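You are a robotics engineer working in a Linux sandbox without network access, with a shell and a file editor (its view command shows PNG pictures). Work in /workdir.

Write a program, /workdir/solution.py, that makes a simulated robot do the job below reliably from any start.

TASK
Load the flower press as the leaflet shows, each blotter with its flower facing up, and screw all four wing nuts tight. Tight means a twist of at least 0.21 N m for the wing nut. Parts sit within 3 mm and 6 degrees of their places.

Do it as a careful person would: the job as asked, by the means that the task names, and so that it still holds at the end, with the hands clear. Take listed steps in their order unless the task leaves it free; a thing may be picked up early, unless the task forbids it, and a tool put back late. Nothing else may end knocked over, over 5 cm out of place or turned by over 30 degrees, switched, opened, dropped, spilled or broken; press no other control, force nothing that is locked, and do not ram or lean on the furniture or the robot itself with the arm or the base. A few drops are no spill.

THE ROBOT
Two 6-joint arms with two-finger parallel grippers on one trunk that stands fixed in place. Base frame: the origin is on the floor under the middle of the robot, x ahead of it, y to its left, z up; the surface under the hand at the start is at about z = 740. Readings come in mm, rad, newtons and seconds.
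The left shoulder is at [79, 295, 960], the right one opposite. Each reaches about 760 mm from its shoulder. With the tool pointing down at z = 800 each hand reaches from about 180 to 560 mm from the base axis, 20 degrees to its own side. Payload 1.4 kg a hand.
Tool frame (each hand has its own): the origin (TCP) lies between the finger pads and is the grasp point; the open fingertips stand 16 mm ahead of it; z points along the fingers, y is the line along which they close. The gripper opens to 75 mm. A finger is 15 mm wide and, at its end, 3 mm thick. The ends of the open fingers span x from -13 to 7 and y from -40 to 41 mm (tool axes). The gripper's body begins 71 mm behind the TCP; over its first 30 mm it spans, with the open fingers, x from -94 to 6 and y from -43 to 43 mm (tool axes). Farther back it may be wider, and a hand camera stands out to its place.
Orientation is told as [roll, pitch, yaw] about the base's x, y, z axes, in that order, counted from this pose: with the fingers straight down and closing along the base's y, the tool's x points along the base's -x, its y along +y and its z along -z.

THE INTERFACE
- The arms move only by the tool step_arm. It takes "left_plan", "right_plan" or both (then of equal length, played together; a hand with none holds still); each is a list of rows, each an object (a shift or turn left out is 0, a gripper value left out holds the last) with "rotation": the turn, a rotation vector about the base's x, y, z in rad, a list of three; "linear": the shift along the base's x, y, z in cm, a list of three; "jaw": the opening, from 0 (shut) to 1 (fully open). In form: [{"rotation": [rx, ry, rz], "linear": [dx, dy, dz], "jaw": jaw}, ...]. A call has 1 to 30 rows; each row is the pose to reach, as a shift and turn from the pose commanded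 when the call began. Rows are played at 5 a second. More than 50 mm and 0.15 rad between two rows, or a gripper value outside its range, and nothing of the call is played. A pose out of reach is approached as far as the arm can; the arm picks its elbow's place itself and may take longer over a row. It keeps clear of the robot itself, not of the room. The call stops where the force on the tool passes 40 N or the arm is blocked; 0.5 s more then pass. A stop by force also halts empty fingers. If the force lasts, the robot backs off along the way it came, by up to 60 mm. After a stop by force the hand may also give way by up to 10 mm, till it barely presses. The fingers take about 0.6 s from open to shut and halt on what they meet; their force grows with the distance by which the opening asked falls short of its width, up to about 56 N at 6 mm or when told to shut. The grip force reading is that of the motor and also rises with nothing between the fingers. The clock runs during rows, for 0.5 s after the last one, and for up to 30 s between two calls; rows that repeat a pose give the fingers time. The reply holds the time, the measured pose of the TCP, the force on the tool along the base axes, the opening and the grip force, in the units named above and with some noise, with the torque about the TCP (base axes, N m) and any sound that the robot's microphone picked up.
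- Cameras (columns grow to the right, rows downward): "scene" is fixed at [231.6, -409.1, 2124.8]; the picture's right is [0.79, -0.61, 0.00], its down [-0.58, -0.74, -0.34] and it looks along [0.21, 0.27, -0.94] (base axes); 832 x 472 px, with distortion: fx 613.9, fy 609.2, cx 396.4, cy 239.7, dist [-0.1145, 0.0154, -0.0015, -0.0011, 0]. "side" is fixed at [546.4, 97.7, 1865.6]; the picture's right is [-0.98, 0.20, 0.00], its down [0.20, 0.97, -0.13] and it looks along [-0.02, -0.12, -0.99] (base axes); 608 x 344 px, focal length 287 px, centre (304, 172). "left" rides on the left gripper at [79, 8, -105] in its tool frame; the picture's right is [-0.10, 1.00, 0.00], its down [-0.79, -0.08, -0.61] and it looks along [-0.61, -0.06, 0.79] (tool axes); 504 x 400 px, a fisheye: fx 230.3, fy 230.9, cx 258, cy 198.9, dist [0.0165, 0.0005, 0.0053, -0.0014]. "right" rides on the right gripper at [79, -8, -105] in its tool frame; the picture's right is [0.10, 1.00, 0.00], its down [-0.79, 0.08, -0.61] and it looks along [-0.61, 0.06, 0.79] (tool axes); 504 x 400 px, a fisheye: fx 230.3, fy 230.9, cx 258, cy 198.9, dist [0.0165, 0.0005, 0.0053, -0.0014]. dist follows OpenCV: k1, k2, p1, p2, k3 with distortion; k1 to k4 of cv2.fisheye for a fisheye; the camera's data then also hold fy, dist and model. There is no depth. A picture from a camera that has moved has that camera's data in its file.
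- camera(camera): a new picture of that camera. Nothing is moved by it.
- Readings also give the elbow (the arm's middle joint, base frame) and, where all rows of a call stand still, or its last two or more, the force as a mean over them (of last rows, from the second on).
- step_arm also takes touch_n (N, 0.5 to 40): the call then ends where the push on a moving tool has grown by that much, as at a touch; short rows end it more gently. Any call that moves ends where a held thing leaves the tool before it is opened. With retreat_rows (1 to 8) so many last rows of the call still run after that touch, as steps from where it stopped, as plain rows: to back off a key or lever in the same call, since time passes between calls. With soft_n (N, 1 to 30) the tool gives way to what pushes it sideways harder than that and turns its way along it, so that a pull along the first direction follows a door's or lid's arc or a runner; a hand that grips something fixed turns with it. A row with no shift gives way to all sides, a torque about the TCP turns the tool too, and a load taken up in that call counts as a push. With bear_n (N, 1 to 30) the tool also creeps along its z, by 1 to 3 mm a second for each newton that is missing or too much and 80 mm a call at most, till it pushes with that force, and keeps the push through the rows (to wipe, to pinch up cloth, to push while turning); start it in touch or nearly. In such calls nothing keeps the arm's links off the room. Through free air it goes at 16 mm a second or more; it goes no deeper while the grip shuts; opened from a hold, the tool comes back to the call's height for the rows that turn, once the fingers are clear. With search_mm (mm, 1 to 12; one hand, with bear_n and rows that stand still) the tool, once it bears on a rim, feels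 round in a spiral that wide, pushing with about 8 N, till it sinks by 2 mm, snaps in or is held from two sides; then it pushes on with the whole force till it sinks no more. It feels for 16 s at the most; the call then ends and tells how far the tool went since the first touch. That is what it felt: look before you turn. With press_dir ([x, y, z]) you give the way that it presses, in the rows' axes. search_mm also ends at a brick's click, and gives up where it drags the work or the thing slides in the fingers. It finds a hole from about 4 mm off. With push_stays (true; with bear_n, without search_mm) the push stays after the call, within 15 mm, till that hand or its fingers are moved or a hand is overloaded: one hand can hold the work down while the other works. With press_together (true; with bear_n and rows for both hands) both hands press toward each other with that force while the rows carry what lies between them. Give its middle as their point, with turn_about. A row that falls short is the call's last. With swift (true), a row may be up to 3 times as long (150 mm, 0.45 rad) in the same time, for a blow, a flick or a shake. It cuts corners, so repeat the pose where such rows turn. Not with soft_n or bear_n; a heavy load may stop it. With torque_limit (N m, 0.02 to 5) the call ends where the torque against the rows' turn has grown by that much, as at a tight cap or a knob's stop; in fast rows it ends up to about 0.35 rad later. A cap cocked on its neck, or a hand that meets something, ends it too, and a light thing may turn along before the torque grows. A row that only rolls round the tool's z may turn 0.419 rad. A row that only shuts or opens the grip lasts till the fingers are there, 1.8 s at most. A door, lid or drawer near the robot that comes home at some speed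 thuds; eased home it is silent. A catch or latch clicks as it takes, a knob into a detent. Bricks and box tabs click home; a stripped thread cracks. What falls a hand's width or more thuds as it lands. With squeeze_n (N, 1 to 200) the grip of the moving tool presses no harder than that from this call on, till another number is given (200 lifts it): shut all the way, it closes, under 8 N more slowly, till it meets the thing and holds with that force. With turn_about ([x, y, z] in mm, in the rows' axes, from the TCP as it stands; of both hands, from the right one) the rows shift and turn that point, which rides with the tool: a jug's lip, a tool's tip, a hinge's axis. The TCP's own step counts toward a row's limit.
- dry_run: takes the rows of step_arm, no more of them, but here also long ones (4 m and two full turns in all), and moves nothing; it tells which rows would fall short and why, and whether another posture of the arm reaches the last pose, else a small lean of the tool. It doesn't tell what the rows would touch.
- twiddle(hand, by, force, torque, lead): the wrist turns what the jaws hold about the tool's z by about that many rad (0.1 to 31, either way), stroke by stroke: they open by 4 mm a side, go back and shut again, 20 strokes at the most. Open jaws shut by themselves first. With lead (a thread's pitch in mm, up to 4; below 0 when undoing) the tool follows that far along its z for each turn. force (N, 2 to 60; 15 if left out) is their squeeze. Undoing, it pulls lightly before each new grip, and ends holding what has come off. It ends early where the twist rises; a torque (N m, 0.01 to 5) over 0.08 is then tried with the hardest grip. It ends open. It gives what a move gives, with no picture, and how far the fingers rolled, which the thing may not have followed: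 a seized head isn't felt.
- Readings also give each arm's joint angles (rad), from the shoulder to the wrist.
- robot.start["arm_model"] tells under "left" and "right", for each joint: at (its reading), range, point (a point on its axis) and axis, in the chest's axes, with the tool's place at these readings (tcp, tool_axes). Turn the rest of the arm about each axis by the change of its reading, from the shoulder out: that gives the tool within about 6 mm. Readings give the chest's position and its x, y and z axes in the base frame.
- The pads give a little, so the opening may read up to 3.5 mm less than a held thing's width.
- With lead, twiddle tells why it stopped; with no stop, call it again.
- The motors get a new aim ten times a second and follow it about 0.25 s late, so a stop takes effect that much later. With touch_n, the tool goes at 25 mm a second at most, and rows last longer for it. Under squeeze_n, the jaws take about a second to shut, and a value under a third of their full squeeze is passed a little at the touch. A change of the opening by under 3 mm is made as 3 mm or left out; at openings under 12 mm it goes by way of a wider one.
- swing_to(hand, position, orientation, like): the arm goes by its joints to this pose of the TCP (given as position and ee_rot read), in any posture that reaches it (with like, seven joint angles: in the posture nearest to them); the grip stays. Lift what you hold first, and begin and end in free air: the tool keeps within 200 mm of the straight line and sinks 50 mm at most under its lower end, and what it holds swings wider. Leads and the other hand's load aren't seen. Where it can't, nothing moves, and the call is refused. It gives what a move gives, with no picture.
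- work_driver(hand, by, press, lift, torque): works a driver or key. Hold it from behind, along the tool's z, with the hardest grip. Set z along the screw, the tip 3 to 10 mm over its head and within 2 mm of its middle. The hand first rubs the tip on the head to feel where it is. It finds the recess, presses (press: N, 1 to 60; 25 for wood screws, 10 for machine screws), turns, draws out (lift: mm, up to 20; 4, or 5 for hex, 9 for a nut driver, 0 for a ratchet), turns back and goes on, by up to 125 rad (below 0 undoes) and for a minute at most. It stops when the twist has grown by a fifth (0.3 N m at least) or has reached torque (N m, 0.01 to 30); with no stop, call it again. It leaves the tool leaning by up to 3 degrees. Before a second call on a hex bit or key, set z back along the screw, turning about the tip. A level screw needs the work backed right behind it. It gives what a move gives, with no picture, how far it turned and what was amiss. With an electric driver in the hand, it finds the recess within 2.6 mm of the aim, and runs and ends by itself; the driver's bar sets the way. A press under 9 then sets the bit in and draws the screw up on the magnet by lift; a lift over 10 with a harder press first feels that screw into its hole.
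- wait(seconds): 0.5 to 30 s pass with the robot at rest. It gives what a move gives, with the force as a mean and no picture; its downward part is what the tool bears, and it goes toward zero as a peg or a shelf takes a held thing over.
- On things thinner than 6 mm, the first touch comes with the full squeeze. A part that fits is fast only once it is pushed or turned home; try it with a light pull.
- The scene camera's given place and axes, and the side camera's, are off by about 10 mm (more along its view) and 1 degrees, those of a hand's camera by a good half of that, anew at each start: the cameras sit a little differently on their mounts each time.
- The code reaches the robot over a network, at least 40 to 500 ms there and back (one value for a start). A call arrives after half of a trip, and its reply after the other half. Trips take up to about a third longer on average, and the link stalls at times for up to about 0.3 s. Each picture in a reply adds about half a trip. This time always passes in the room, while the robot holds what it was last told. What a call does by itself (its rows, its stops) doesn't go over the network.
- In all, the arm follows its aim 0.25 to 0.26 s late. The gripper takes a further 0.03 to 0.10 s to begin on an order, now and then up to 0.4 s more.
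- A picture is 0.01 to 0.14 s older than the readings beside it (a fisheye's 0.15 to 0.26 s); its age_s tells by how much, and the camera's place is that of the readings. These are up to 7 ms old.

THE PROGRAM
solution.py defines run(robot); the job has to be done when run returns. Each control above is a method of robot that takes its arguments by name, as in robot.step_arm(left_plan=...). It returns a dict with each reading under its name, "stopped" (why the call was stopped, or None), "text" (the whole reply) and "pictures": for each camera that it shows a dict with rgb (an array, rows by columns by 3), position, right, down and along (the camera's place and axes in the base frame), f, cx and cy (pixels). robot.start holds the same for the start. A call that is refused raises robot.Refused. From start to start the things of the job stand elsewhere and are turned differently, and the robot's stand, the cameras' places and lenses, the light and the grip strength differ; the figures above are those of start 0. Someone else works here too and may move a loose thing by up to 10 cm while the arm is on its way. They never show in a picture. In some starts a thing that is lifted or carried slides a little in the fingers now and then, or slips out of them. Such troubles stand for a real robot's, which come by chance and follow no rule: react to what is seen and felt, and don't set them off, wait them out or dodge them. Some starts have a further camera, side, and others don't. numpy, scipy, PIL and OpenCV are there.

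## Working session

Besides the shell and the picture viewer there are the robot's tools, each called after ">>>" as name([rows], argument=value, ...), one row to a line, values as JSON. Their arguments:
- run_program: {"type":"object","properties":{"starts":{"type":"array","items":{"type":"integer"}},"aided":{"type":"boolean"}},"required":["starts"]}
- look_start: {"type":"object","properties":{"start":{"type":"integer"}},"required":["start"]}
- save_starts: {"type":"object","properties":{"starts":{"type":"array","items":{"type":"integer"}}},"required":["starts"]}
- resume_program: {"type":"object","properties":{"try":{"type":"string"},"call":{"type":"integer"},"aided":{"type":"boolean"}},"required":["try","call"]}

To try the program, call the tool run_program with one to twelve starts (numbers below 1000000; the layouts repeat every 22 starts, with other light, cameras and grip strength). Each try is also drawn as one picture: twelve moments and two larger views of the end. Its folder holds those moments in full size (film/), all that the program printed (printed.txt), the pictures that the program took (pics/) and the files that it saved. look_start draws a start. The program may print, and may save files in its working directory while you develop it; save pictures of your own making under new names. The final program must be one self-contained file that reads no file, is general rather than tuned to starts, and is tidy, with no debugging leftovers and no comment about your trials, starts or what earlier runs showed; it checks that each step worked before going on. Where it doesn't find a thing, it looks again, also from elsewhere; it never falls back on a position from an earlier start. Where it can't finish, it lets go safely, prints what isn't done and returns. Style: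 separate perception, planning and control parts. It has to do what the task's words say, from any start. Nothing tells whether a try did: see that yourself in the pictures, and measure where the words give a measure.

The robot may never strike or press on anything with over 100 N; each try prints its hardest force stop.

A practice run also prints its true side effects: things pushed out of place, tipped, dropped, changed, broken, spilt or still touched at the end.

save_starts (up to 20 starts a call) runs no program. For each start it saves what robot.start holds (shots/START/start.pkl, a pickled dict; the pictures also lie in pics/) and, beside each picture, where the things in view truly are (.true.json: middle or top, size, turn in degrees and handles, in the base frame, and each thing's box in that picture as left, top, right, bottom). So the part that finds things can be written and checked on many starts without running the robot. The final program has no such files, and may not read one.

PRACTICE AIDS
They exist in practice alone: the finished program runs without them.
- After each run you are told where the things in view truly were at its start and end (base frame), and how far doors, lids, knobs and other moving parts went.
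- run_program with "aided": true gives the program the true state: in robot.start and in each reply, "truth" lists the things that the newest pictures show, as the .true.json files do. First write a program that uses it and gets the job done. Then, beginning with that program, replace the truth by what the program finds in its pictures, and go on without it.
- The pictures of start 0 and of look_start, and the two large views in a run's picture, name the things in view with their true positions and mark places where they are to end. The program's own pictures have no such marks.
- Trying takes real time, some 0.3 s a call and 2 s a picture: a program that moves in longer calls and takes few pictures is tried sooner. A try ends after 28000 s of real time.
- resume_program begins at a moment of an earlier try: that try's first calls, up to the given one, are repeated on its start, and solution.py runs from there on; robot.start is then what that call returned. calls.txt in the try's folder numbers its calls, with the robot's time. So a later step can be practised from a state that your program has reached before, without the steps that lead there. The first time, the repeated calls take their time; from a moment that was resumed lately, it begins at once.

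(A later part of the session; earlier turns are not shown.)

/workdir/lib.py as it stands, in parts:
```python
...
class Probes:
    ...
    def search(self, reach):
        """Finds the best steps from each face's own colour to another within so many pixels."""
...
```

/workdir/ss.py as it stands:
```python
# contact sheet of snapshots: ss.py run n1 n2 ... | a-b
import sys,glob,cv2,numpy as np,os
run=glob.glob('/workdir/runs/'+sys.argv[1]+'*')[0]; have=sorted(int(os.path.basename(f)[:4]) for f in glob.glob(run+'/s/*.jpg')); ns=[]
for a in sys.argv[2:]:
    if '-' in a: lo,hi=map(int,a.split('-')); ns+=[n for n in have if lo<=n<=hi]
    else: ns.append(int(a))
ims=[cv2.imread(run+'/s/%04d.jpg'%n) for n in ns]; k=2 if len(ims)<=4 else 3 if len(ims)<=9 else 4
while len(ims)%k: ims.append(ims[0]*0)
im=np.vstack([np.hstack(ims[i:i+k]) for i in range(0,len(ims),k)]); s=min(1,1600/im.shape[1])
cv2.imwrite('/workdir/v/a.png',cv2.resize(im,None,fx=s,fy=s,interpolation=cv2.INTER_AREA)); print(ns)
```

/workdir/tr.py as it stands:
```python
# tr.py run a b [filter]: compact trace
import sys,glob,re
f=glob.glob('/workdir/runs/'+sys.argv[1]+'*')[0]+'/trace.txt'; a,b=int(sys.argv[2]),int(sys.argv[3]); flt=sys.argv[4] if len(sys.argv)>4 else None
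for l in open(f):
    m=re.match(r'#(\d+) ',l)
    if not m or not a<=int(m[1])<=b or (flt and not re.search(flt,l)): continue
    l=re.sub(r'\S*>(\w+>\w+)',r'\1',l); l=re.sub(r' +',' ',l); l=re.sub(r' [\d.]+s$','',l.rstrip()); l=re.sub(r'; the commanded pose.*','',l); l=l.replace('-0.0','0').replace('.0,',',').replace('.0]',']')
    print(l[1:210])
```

View /workdir/v/a.png

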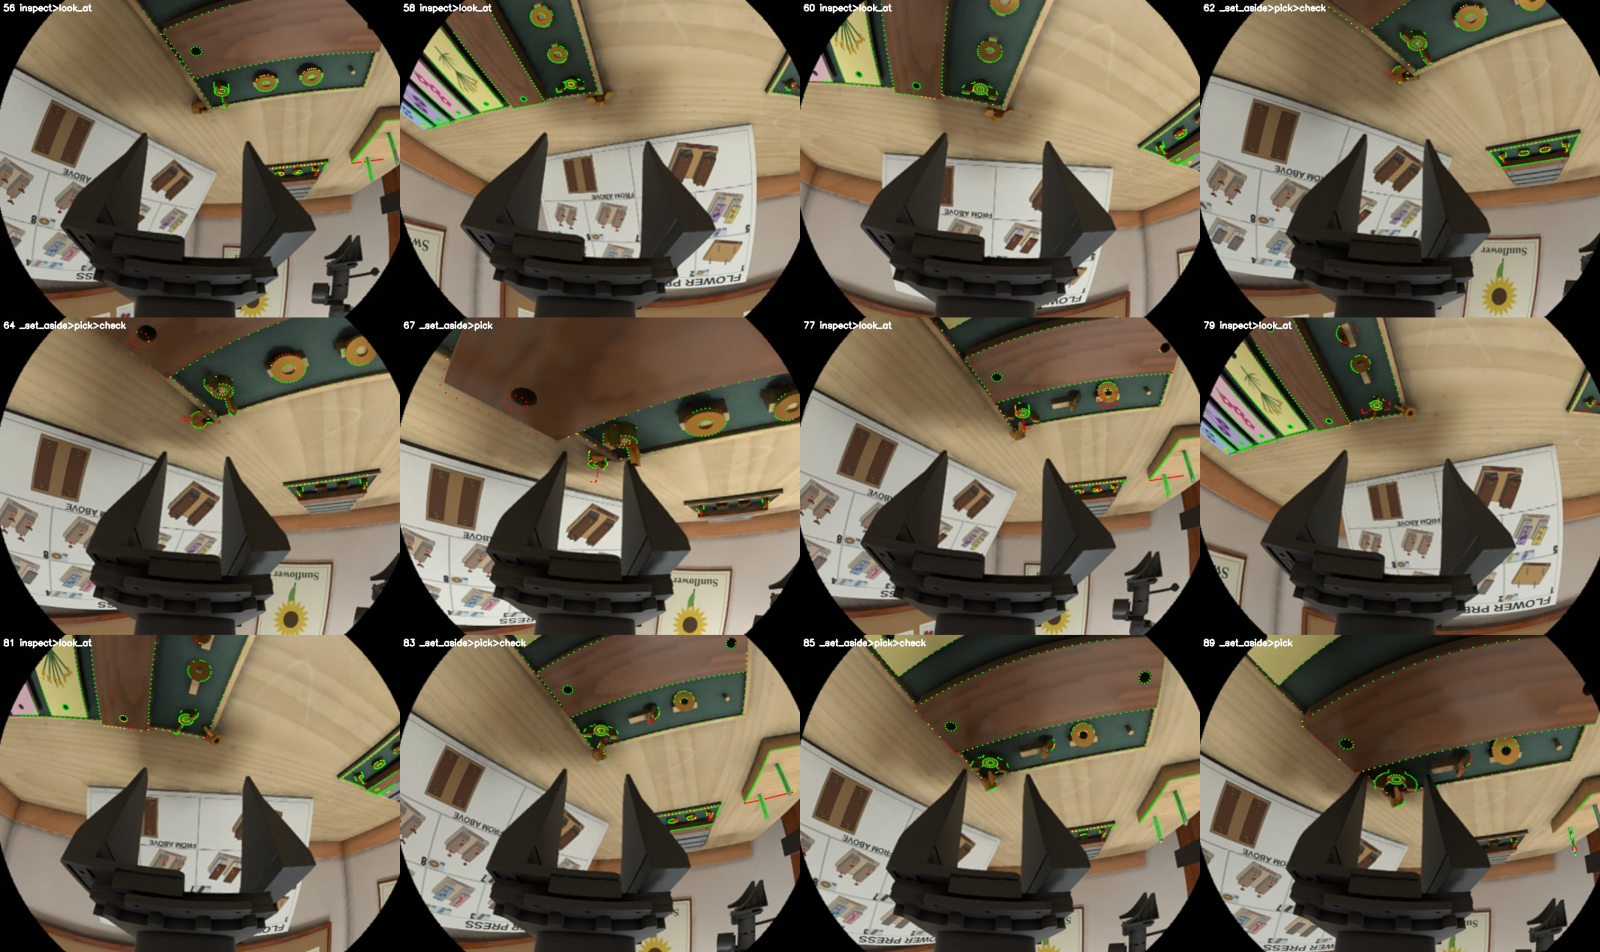

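```bash
cd /workdir && grep -c . runs/026_start7/trace.txt; grep '!!' runs/026_start7/trace.txt | sed 's/.*!!//' | cut -c1-150 | sort | uniq -c; python - <<'E'
import re
cur=''
for l in open('runs/026_start7/trace.txt'):
    if 'STEP' in l: print(cur) if 'tighten' in cur else 0; cur=l.strip()[:32]+': '; k=0
    m=re.search(r'mv (.) \d+ (\[.*?\]) w(\S+) F (\S+) T(\S+) .*tighten>(\w+)',l)
    if not m: continue
    z=eval(m[2])[2]
    if m[6]=='set_opening' and float(m[3])<20: z0=z; k=0; cur+='\n    grip: '
    elif m[6]=='_turn_in_place' or m[6]=='shift':
        if 'z0' in dir():
            k+=1
            if k<9 or k%6==0 or float(m[5])>.2: cur+='%.1f(%d,w%s) '%(z-z0,100*float(m[5]),m[3][:4]) if k<9 or float(m[5])>.2 else '%.1f '%(z-z0)
E
python ss.py 026_start7 860 884 886 941 1136 1191; python tr.py 026_start7 854 1200 'look' | cut -c1-60 | awk '{printf "%s %s; ",$1,$4}'
```

```text
1516
      3  stopped in row 11 (right hand): the held thing left the tool; the commanded pose is now the measured one ['stopped in row 11 (right hand): the held t
      2  stopped in row 6 (left hand): the held thing left the tool; the commanded pose is now the measured one ['stopped in row 6 (left hand): the held thing
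#854 STEP tighten the far left n: 
    grip: -2.0(0,w11.7) -2.0(5,w11.7) -2.0(5,w11.7) -1.7(9,w11.7) -1.8(10,w11.7) -2.1(10,w11.7) -2.1(-6,w11.5) -2.2(-2,w11.3) -2.2 -2.3(25,w11.3) -2.4(28,w11.0) -2.5(28,w11.0) -2.5(34,w11.0) 
#890 STEP tighten the near left : -3.9(-1,w34.0) 
    grip: -1.6(0,w11.7) -1.7(6,w11.7) -1.7(7,w11.7) -1.5(-1,w11.7) -1.5(6,w11.7) -1.5(6,w11.7) -1.5(6,w11.7) -1.5(9,w11.7) -1.4 -1.1 1.4 
    grip: -2.0(1,w11.7) -2.3(9,w11.7) -2.6(0,w11.5) -3.0(-1,w11.5) -3.6(-9,w11.3) -3.6(15,w11.3) -3.8(51,w11.3) -3.8(3,w11.3) 
#945 STEP tighten the far right : -0.8(2,w33.6) 
    grip: -1.1(9,w11.7) -1.1(8,w11.7) -0.8(7,w11.7) -0.8(15,w11.7) -0.7(13,w11.7) -0.4(9,w11.7) 0.0(3,w11.7) 0.0(6,w11.7) 0.4 0.8 0.5 -0.4 -1.9 -3.8 -4.9 
    grip: -1.1(7,w11.7) -1.4(17,w11.7) -1.6(11,w11.7) -1.5(4,w11.5) -1.5(-3,w11.3) -1.4(4,w11.3) -1.1(36,w11.0) -1.2(-6,w11.0) 
#1030 STEP tighten the near righ: 0.5(3,w34.0) 
    grip: -1.0(7,w11.7) -1.0(7,w11.7) -0.8(8,w11.7) -0.8(4,w11.7) -0.8(10,w11.7) -0.6(6,w11.7) -0.6(7,w11.7) -0.4(11,w11.7) -0.9 -1.0 -1.3 -2.4 -3.3 -5.0 -2.5 
    grip: -1.0(15,w11.7) -1.3(11,w11.7) -1.8(14,w11.7) -1.7(12,w11.7) -1.4(7,w11.7) -1.0(11,w11.7) -0.9(4,w11.7) -0.7(8,w11.5) -0.2 0.5 0.7 0.8(22,w11.3) 0.7(71,w11.5) 0.7(26,w11.3) 2.2(22,w11.3) 
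#1131 STEP retighten the far lef: 2.2(5,w34.3) 
    grip: -1.9(1,w11.7) -2.1(8,w11.7) -2.3(7,w11.5) -2.5(1,w11.5) -2.7(-9,w11.3) -2.9(10,w11.3) -2.9(2,w11.3) -2.9(6,w11.3) -3.0 -3.2 -3.0 -2.8 -2.4 -2.2 -1.9 -1.9(59,w11.3) 0.6(23,w11.3) 
#1196 STEP retighten the near le: 1.0(3,w34.3) 
    grip: -1.7(5,w11.7) -2.0(9,w11.7) -2.7(3,w11.5) -2.9(1,w11.5) -3.1(-2,w11.3) -3.2(24,w11.3) -3.3(45,w11.3) -3.4(4,w11.3) 
#1218 STEP retighten the far rig: -1.3(1,w34.3) 
    grip: -0.9(13,w11.7) -1.0(12,w11.7) -1.0(10,w11.5) -1.1(-2,w11.5) -0.8(-1,w11.3) -0.8(21,w11.3) -0.6(62,w11.3) -0.9(26,w11.3) 
#1240 STEP retighten the near ri: 3.1(5,w34.3) 
    grip: -0.9(2,w11.7) -1.0(10,w11.7) -1.2(6,w11.5) -1.7(-5,w11.5) -1.9(-4,w11.3) -2.1(23,w11.3) -2.4(56,w11.3) -2.4(23,w11.3) -1.1(22,w11.3) 
857 tighten>_approach; 860 tighten>_approach; 879 _tighten>tighten; 881 _tighten>tighten; 883 _tighten>tighten; 885 _tighten>tighten; 890 _tighten>tighten; 892 tighten>_approach; 895 tighten>_approach; 923 _tighten>tighten; 926 tighten>_approach; 929 tighten>_approach; 940 _tighten>tighten; 945 _tighten>tighten; 948 tighten>_approach; 951 tighten>_approach; 1006 _tighten>tighten; 1009 tighten>_approach; 1012 tighten>_approach; 1025 _tighten>tighten; 1030 _tighten>tighten; 1032 tighten>_approach; 1035 tighten>_approach; 1089 _tighten>tighten; 1092 tighten>_approach; 1095 tighten>_approach; 1126 _tighten>tighten; 1131 _tighten>tighten; 1134 tighten>_approach; 1137 tighten>_approach; 1191 _tighten>tighten; 1196 _tighten>tighten; 1199 tighten>_approach; [ WARN:0@0.008] global loadsave.cpp:275 findDecoder imread_('/workdir/runs/026_start7/s/0884.jpg'): can't open/read file: check file path/integrity
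[ WARN:0@0.008] global loadsave.cpp:275 findDecoder imread_('/workdir/runs/026_start7/s/0886.jpg'): can't open/read file: check file path/integrity
[ WARN:0@0.008] global loadsave.cpp:275 findDecoder imread_('/workdir/runs/026_start7/s/0941.jpg'): can't open/read file: check file path/integrity
[ WARN:0@0.008] global loadsave.cpp:275 findDecoder imread_('/workdir/runs/026_start7/s/1136.jpg'): can't open/read file: check file path/integrity
Traceback (most recent call last):
  File "/workdir/ss.py", line 9, in <module>
    im=np.vstack([np.hstack(ims[i:i+k]) for i in range(0,len(ims),k)]); s=min(1,1600/im.shape[1])
                  ~~~~~~~~~^^^^^^^^^^^^
ValueError: all the input arrays must have same number of dimensions, but the array at index 0 has 3 dimension(s) and the array at index 1 has 1 dimension(s)
```

```bash
cd /workdir; ls; wc -l src/*.py
```

```text
X0.pkl
__pycache__
a1.py
a10.py
a2.py
a3.py
a4.py
a5.py
a6.py
a7.py
a8.py
a9.py
all5.sh
b1.py
b2.py
b3.py
b4.py
b5.py
b6.py
b7.py
build.py
c1.py
c2.py
c3.py
c4.py
c5.py
c6.py
c7.py
common.py
d1.py
d2.py
d3.py
d4.py
d5.py
d6.py
d7.py
d8.py
dev.py
devtruth.py
e1.py
ed.py
f1.py
fitted.pkl
fp.pkl
fpts.pkl
g1.py
g2.py
g3.py
g4.py
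g5.py
g6.py
g7.py
h1.py
h2.py
h3.py
h4.py
harness.py
holes0.pkl
holes6.pkl
holes8.pkl
kin.py
lib.py
mounts.pkl
o1.txt
o2.txt
off.py
old
pics
poses.pkl
rig.py
runs
sh.py
shots
solution.py
src
ss.py
start0
stub.sh
sv.py
tr.py
v
x1.py
x2.py
   131 src/p0_geometry.py
   217 src/p1_model.py
   277 src/p2_vision.py
   308 src/p3_scene.py
   302 src/p3b_finder.py
   277 src/p4_planning.py
   157 src/p5_control.py
   375 src/p6_skills.py
   170 src/p7_job.py
  2214 total
```

```bash
cd /workdir; cat src/p0*.py src/p1*.py
```

```text
"""Load the flower press as its leaflet shows and screw the four wing nuts tight.

Lengths are in mm and angles in rad, in the robot's base frame unless said otherwise.
A pose is a 4 x 4 matrix; a twist is a shift followed by a rotation vector.
"""
import functools
import itertools

import cv2
import numpy as np
from scipy import ndimage
from scipy.spatial.transform import Rotation

# ======================================================================================
# Geometry
# ======================================================================================

UP = np.array([0.0, 0.0, 1.0])
TOOL_DOWN = np.diag([-1.0, 1.0, -1.0])
PLANAR = [0, 1, 5]


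def unit(vectors):
    vectors = np.asarray(vectors, float)
    return vectors / np.maximum(np.linalg.norm(vectors, axis=-1, keepdims=True), 1e-12)


def turn(rotation_vector):
    return cv2.Rodrigues(np.asarray(rotation_vector, float))[0]


def turn_between(first, second):
    """Rotation vector, in the outer axes, that takes the first matrix to the second."""
    return Rotation.from_matrix(second[:3, :3] @ first[:3, :3].T).as_rotvec()


def make_pose(position, rotation=np.eye(3)):
    pose = np.eye(4)
    pose[:3, :3], pose[:3, 3] = rotation, position
    return pose


def level_pose(x, y, z, yaw):
    return make_pose([x, y, z], turn(UP * yaw))


def inverse(pose):
    return make_pose(-pose[:3, :3].T @ pose[:3, 3], pose[:3, :3].T)


def squared_up(pose):
    """The pose with rounding errors taken out of its rotation."""
    left, _, right = np.linalg.svd(pose[:3, :3])
    return make_pose(pose[:3, 3], left @ right)


def apply(pose, points):
    return np.asarray(points, float) @ pose[:3, :3].T + pose[:3, 3]


def shifted(pose, shift):
    return make_pose(pose[:3, 3] + shift, pose[:3, :3])


def raised(pose, height):
    return shifted(pose, UP * height)


def nudged(pose, twist):
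    """The pose shifted, and turned about its own origin."""
    return make_pose(pose[:3, 3] + twist[:3], turn(twist[3:]) @ pose[:3, :3])


def swung(pose, pivot, rotation_vector):
    rotation = turn(rotation_vector)
    return make_pose(pivot + rotation @ (pose[:3, 3] - pivot), rotation @ pose[:3, :3])


def twist_between(first, second):
    return np.r_[second[:3, 3] - first[:3, 3], turn_between(first, second)]


def yaw_of(pose):
    return np.arctan2(pose[1, 0], pose[0, 0])


def lean_of(pose):
    """Angle between the pose's z axis and the upward direction."""
    return np.arccos(np.clip(pose[2, 2], -1, 1))


def wrap(angle, period=2 * np.pi):
    return (angle + period / 2) % period - period / 2


def spread(across, height, lean, yaw):
    """Standard deviations of a twist."""
    return np.array([across, across, height, lean, lean, yaw])


def tool_pose(position, yaw=0.0, pitch=0.0):
    """A tool that closes along a level line, its fingers pointing down and by the pitch forward."""
    return make_pose(position, turn(UP * yaw) @ turn([0, -pitch, 0]) @ TOOL_DOWN)


def grid(xs, ys, z):
    return np.stack(np.meshgrid(xs, ys, [z], indexing="ij"), -1)[:, :, 0]


def box(x, y, z):
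    """A box, as its low and its high corner, from its three ranges."""
    return np.sort(np.array([x, y, z], float), axis=1).T


def first_hits(origin, directions, boxes):
    """Distance along each ray to the nearest of the boxes (inf where it meets none)."""
    slowness = 1 / np.where(np.abs(directions) < 1e-9, 1e-9, directions)[:, None]
    low, high = (boxes[:, 0] - origin) * slowness, (boxes[:, 1] - origin) * slowness
    enter, leave = np.minimum(low, high).max(2), np.maximum(low, high).min(2)
    return np.where((enter < leave) & (enter > 0), enter, np.inf).min(1)


def corners(one_box):
    return np.array(list(itertools.product(*one_box.T)))


def fill_outline(image, points, value):
    """Paints the convex outline of points, given as columns and rows, into the image."""
    cv2.fillConvexPoly(image, cv2.convexHull(np.round(np.clip(points, -4000, 4000) * 16).astype(np.int32)), value, shift=4)


# ======================================================================================
# The kit and the hand: shapes, colours and the leaflet's recipe
# ======================================================================================

# The layers from the bottom up, for the left and for the right stack.
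LAYERS = (("felt", "felt"), ("pink", "blue"), ("felt", "felt"), ("yellow", "purple"), ("board", "board"))
PLATES = ("felt", "board", "yellow", "pink", "purple", "blue")
BRASS = ("washer", "nut")
INVENTORY = ("tray", "tray", "base") + sum(LAYERS, ()) + BRASS * 4

TABLE_Z = 740.0
PLATE_LENGTH, PLATE_WIDTH, HOLE_X, HOLE_RADIUS = 140.0, 46.0, 58.0, 3.6
THICKNESS = {"felt": 6.0, "board": 12.0, "yellow": 4.0, "pink": 4.0, "purple": 4.0, "blue": 4.0, "washer": 2.0}
BASE_LENGTH, BASE_WIDTH, BASE_HEIGHT = 160.0, 150.0, 22.0
STUD_Y, STUD_RADIUS, STUD_TOP = 44.0, 2.9, 68.0
WASHER_RADIUS, WASHER_BORE = 9.0, 3.5
HUB_RADIUS, HUB_HEIGHT, NUT_BORE, WING_THICKNESS, WING_TIP_Z = 6.4, 8.0, 3.0, 2.8, 4.0
WING_OUTLINE = np.array([(5.5, -5.5), (10.5, -3.5), (14.3, 0.0), (15.5, 4.0), (14.7, 8.0), (9.2, 8.0), (5.5, 1.5)])
NUT_REST_LEANS = (0.0, 1.57, 2.13)
TRAY_X, TRAY_Y, TRAY_RIM, TRAY_FLOOR, TRAY_HEIGHT, TRAY_REST = 80.0, 187.5, 5.0, 5.0, 9.0, 13.0
SMALL_PARTS_Y, PLATE_SEATS_Y, RISER_X = -162.5, -107.5 + 66.0 * np.arange(5), 35.0
PEGS_X = {"washer": (-20.0, 20.0), "nut": (-60.0, 60.0)}

# Colours as multiples of the table's, which cancels the light and the camera's cast.
COLOURS = {"felt": (0.70, 0.80, 1.02), "board": (0.67, 0.54, 0.51), "yellow": (1.10, 1.17, 0.99),
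           "pink": (1.05, 0.96, 1.33), "purple": (0.86, 0.86, 1.47), "blue": (0.78, 1.04, 1.57),
           "wood": (1.05, 1.01, 0.99), "lining": (0.27, 0.38, 0.42), "steel": (0.66, 0.72, 0.89),
           "hub": (0.72, 0.56, 0.30), "finger": (0.22, 0.24, 0.27)}

# A finger at levels along the tool's z: x of its back, and its thickness. Its front is flat.
FINGER_Z = np.array([16.0, 13.0, 8.0, 0.0, -10.0, -20.0, -30.0, -40.0, -50.0, -60.0, -70.0])
FINGER_BACK = np.array([-5.8, -8.3, -13.1, -19.2, -25.4, -31.9, -38.2, -45.9, -52.0, -58.0, -64.0])
FINGER_THICKNESS = np.array([2.6, 3.3, 4.1, 5.5, 7.2, 11.1, 15.3, 19.5, 23.5, 25.4, 26.0])
FINGER_FRONT, FINGER_TIP, FULL_OPENING = 6.8, 16.0, 75.0
# The fingertips touch a little beyond the end of the outline that the camera sees.
FINGER_REACH = 18.3


def finger_at(levels):
    """The x of a finger's back, and its thickness, at these levels."""
    return tuple(np.interp(-levels, -FINGER_Z, values) for values in (FINGER_BACK, FINGER_THICKNESS))


def hand_boxes(opening):
    """Boxes, in the tool frame, that enclose the fingers and the gripper's body."""
    boxes = [box((-94, 7), (-52, 52), (-160, -68))]
    for side, level in itertools.product((-1, 1), range(len(FINGER_Z) - 1)):
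        inner = side * opening / 2
        boxes.append(box((FINGER_BACK[level + 1], FINGER_FRONT), (inner, inner + side * FINGER_THICKNESS[level + 1]),
                         FINGER_Z[level:level + 2]))
    return np.array(boxes)


class Edges:
    """Points on the borders of level faces, each with the way out of its face."""

    def __init__(self, points, outward, colour, needs_wall=False):
        self.points, self.outward = np.asarray(points, float), np.asarray(outward, float)
        self.colour, self.needs_wall = colour, needs_wall

    @classmethod
    def rectangle(cls, half_x, half_y, z, colour, sense=1, step=4.0, **options):
        points, outward = [], []
        for axis, (reach, span) in enumerate([(half_x, half_y), (half_y, half_x)]):
            for side, along in itertools.product((-1, 1), np.linspace(2.5 - span, span - 2.5, int(2 * span / step))):
                points.append([side * reach, along, z] if axis == 0 else [along, side * reach, z])
                outward.append(np.eye(3)[axis] * side * sense)
        return cls(points, outward, colour, **options)

    @classmethod
    def circle(cls, x, z, radius, colour, sense=1, count=12):
        angles = np.arange(count) * 2 * np.pi / count
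        ring = np.stack([np.cos(angles), np.sin(angles), 0 * angles], 1)
        return cls(ring * radius + [x, 0, z], ring * sense, colour)


def stud_tip(stack, end):
    """Tip of a stud in the base's frame; stack is +1 for the left one, end +1 for the far one."""
    return np.array([end * HOLE_X, stack * STUD_Y, STUD_TOP])


STUDS = ((1, 1), (1, -1), (-1, 1), (-1, -1))


def cylinder(radius, low, high):
    return np.vstack([Edges.circle(0, z, radius, "brass", count=24).points for z in (low, high)])


# The corners of the brass things' convex parts. A nut's origin is the top of its hub; its wings lie along y.
BRASS_PARTS = {"washer": [cylinder(WASHER_RADIUS, -THICKNESS["washer"] / 2, THICKNESS["washer"] / 2)],
               "nut": [cylinder(HUB_RADIUS, -HUB_HEIGHT, 0.0)]
               + [np.array([[face * WING_THICKNESS / 2, side * y, z] for face in (-1, 1) for y, z in WING_OUTLINE])
                  for side in (-1, 1)]}


def underside(kind):
    """How far a part reaches below its origin."""
    return HUB_HEIGHT if kind == "nut" else THICKNESS[kind] / 2


def holes_of(kind):
    """Where the studs enter a part, in its own frame."""
    return np.array([[x, 0, -underside(kind)] for x in ((-HOLE_X, HOLE_X) if kind in PLATES else (0,))])


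def shape_of(kind):
    """Boxes and edges of a thing. Trays and the base have their origin on the table, plates in the middle."""
    if kind == "tray":
        x, y, z = TRAY_X + TRAY_RIM, TRAY_Y + TRAY_RIM, (0, TRAY_HEIGHT)
        boxes = [box((-x, x), (-y, y), (0, TRAY_FLOOR))]
        boxes += [box((s * TRAY_X, s * x), (-y, y), z) for s in (-1, 1)]
        boxes += [box((-x, x), (s * TRAY_Y, s * y), z) for s in (-1, 1)]
        posts = [(peg, SMALL_PARTS_Y, 1.5, 1.5, TRAY_REST + 2) for peg in PEGS_X["washer"]]
        posts += [(peg, SMALL_PARTS_Y, 1.5, 1.5, TRAY_REST - 2) for peg in PEGS_X["nut"]]
        posts += [(peg, SMALL_PARTS_Y, 12, 3, TRAY_REST) for peg in PEGS_X["washer"]]
        posts += [(s * RISER_X, seat, 4, 13, TRAY_REST) for s in (-1, 1) for seat in PLATE_SEATS_Y]
        boxes += [box((a - da, a + da), (b - db, b + db), (0, top)) for a, b, da, db, top in posts]
        edges = [Edges.rectangle(TRAY_X, TRAY_Y, TRAY_HEIGHT, "wood", -1, 7.0),
                 Edges.rectangle(x, y, TRAY_HEIGHT, "wood", 1, 7.0, needs_wall=True)]
    elif kind == "base":
        x, y = BASE_LENGTH / 2, BASE_WIDTH / 2
        boxes = [box((-x, x), (-y, y), (0, BASE_HEIGHT))]
        boxes += [box(tip[0] + np.array([-2, 2]), tip[1] + np.array([-2, 2]), (BASE_HEIGHT, STUD_TOP))
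                  for tip in itertools.starmap(stud_tip, STUDS)]
        edges = [Edges.rectangle(x, y, BASE_HEIGHT, "wood")]
    elif kind == "washer":
        z = underside(kind)
        boxes = [box((-7.5, 7.5), (-4.5, 4.5), (-z, z)), box((-4.5, 4.5), (-7.5, 7.5), (-z, z))]
        edges = [Edges.circle(0, z, WASHER_RADIUS, "brass", count=32), Edges.circle(0, z, WASHER_BORE, "brass", -1)]
    elif kind == "nut":
        boxes = [box((-5, 5), (-4, 4), (-HUB_HEIGHT, 0)), box((-4, 4), (-5, 5), (-HUB_HEIGHT, 0))]
        boxes += [box((-1.2, 1.2), (side * 8, side * 14.5), (-2, 7.5)) for side in (-1, 1)]
        edges = [Edges.circle(0, 0, HUB_RADIUS, "hub", count=20), Edges.circle(0, 0, NUT_BORE, "hub", -1)]
    else:
        x, y, z = PLATE_LENGTH / 2, PLATE_WIDTH / 2, underside(kind)
        boxes = [box((-x, x), (-y, y), (-z, z))]
        edges = [Edges.rectangle(x, y, z, kind)]
        edges += [Edges.circle(end * HOLE_X, z, HOLE_RADIUS, kind, -1) for end in (-1, 1)]
        if kind == "board":
            edges.append(Edges.rectangle(x, y, -z, kind, needs_wall=True))
    return np.array(boxes), edges


class Body:
    """A rigid thing. Its pose is kept relative to its carrier: the table (None), the base or an arm."""

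    def __init__(self, kind, block):
        self.kind, self.block = kind, block
        self.boxes, self.edges = shape_of(kind)
        self.parts = BRASS_PARTS.get(kind) or [corners(one_box) for one_box in self.boxes]
        self.points = np.vstack(self.parts)
        self.found, self.misses, self.freedom = False, 0, np.zeros(6)
        self.seen, self.support, self.squash = 0.0, 0.0, 1.0
        self.put(np.eye(4), None)

    def put(self, pose, carrier):
        self.carrier = carrier
        self.local = squared_up(inverse(carrier.pose) @ pose if carrier else pose)

    @property
    def pose(self):
        return self.carrier.pose @ self.local if self.carrier else self.local

    @property
    def position(self):
        return self.pose[:3, 3]

    def chain(self):
        """The body and all that carries it."""
        link = self
        while link:
            yield link
            link = link.carrier

    def state(self):
        return self.local

    def restore(self, state, change):
        self.local = nudged(state, change)

    def twist_per_change(self):
        """How the body's twist in the base frame follows from a change of its state."""
        return np.kron(np.eye(2), self.carrier.pose[:3, :3] if self.carrier else np.eye(3))


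class Relief:
    """A map of how high the given things stand over the table."""

    ORIGIN, SIZE = np.array([100.0, -750.0]), (700, 1500)

    def __init__(self, bodies, elsewhere=()):
        """Elsewhere are further things, each as a pose and a body that is thought to stand there."""
        self.heights = np.full(self.SIZE, TABLE_Z, np.float32)
        parts = [apply(pose, part) for pose, body in [*((body.pose, body) for body in bodies), *elsewhere] for part in body.parts]
        for part in sorted(parts, key=lambda part: part[:, 2].max()):
            fill_outline(self.heights, (part[:, :2] - self.ORIGIN)[:, ::-1], float(part[:, 2].max()))
        self._widened = {0: self.heights}
        self._gaps = None

    def _at(self, image, points):
        cells = np.clip(np.round(points[..., :2] - self.ORIGIN).astype(int), 0, np.array(self.SIZE) - 1)
        return image[cells[..., 0], cells[..., 1]]

    def height(self, points, within=0):
        """The highest top within so many whole mm of each point."""
        if within not in self._widened:
            self._widened[within] = cv2.dilate(self.heights, cv2.getStructuringElement(cv2.MORPH_ELLIPSE, (2 * within + 1,) * 2))
        return self._at(self._widened[within], points)

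    def gap(self, points):
        """Distance from each point to the nearest thing, below 0 inside one."""
        if self._gaps is None:
            bare = (self.heights < TABLE_Z + 1).astype(np.uint8)
            self._gaps = cv2.distanceTransform(bare, cv2.DIST_L2, 5) - cv2.distanceTransform(1 - bare, cv2.DIST_L2, 5)
        return self._at(self._gaps, points)
```

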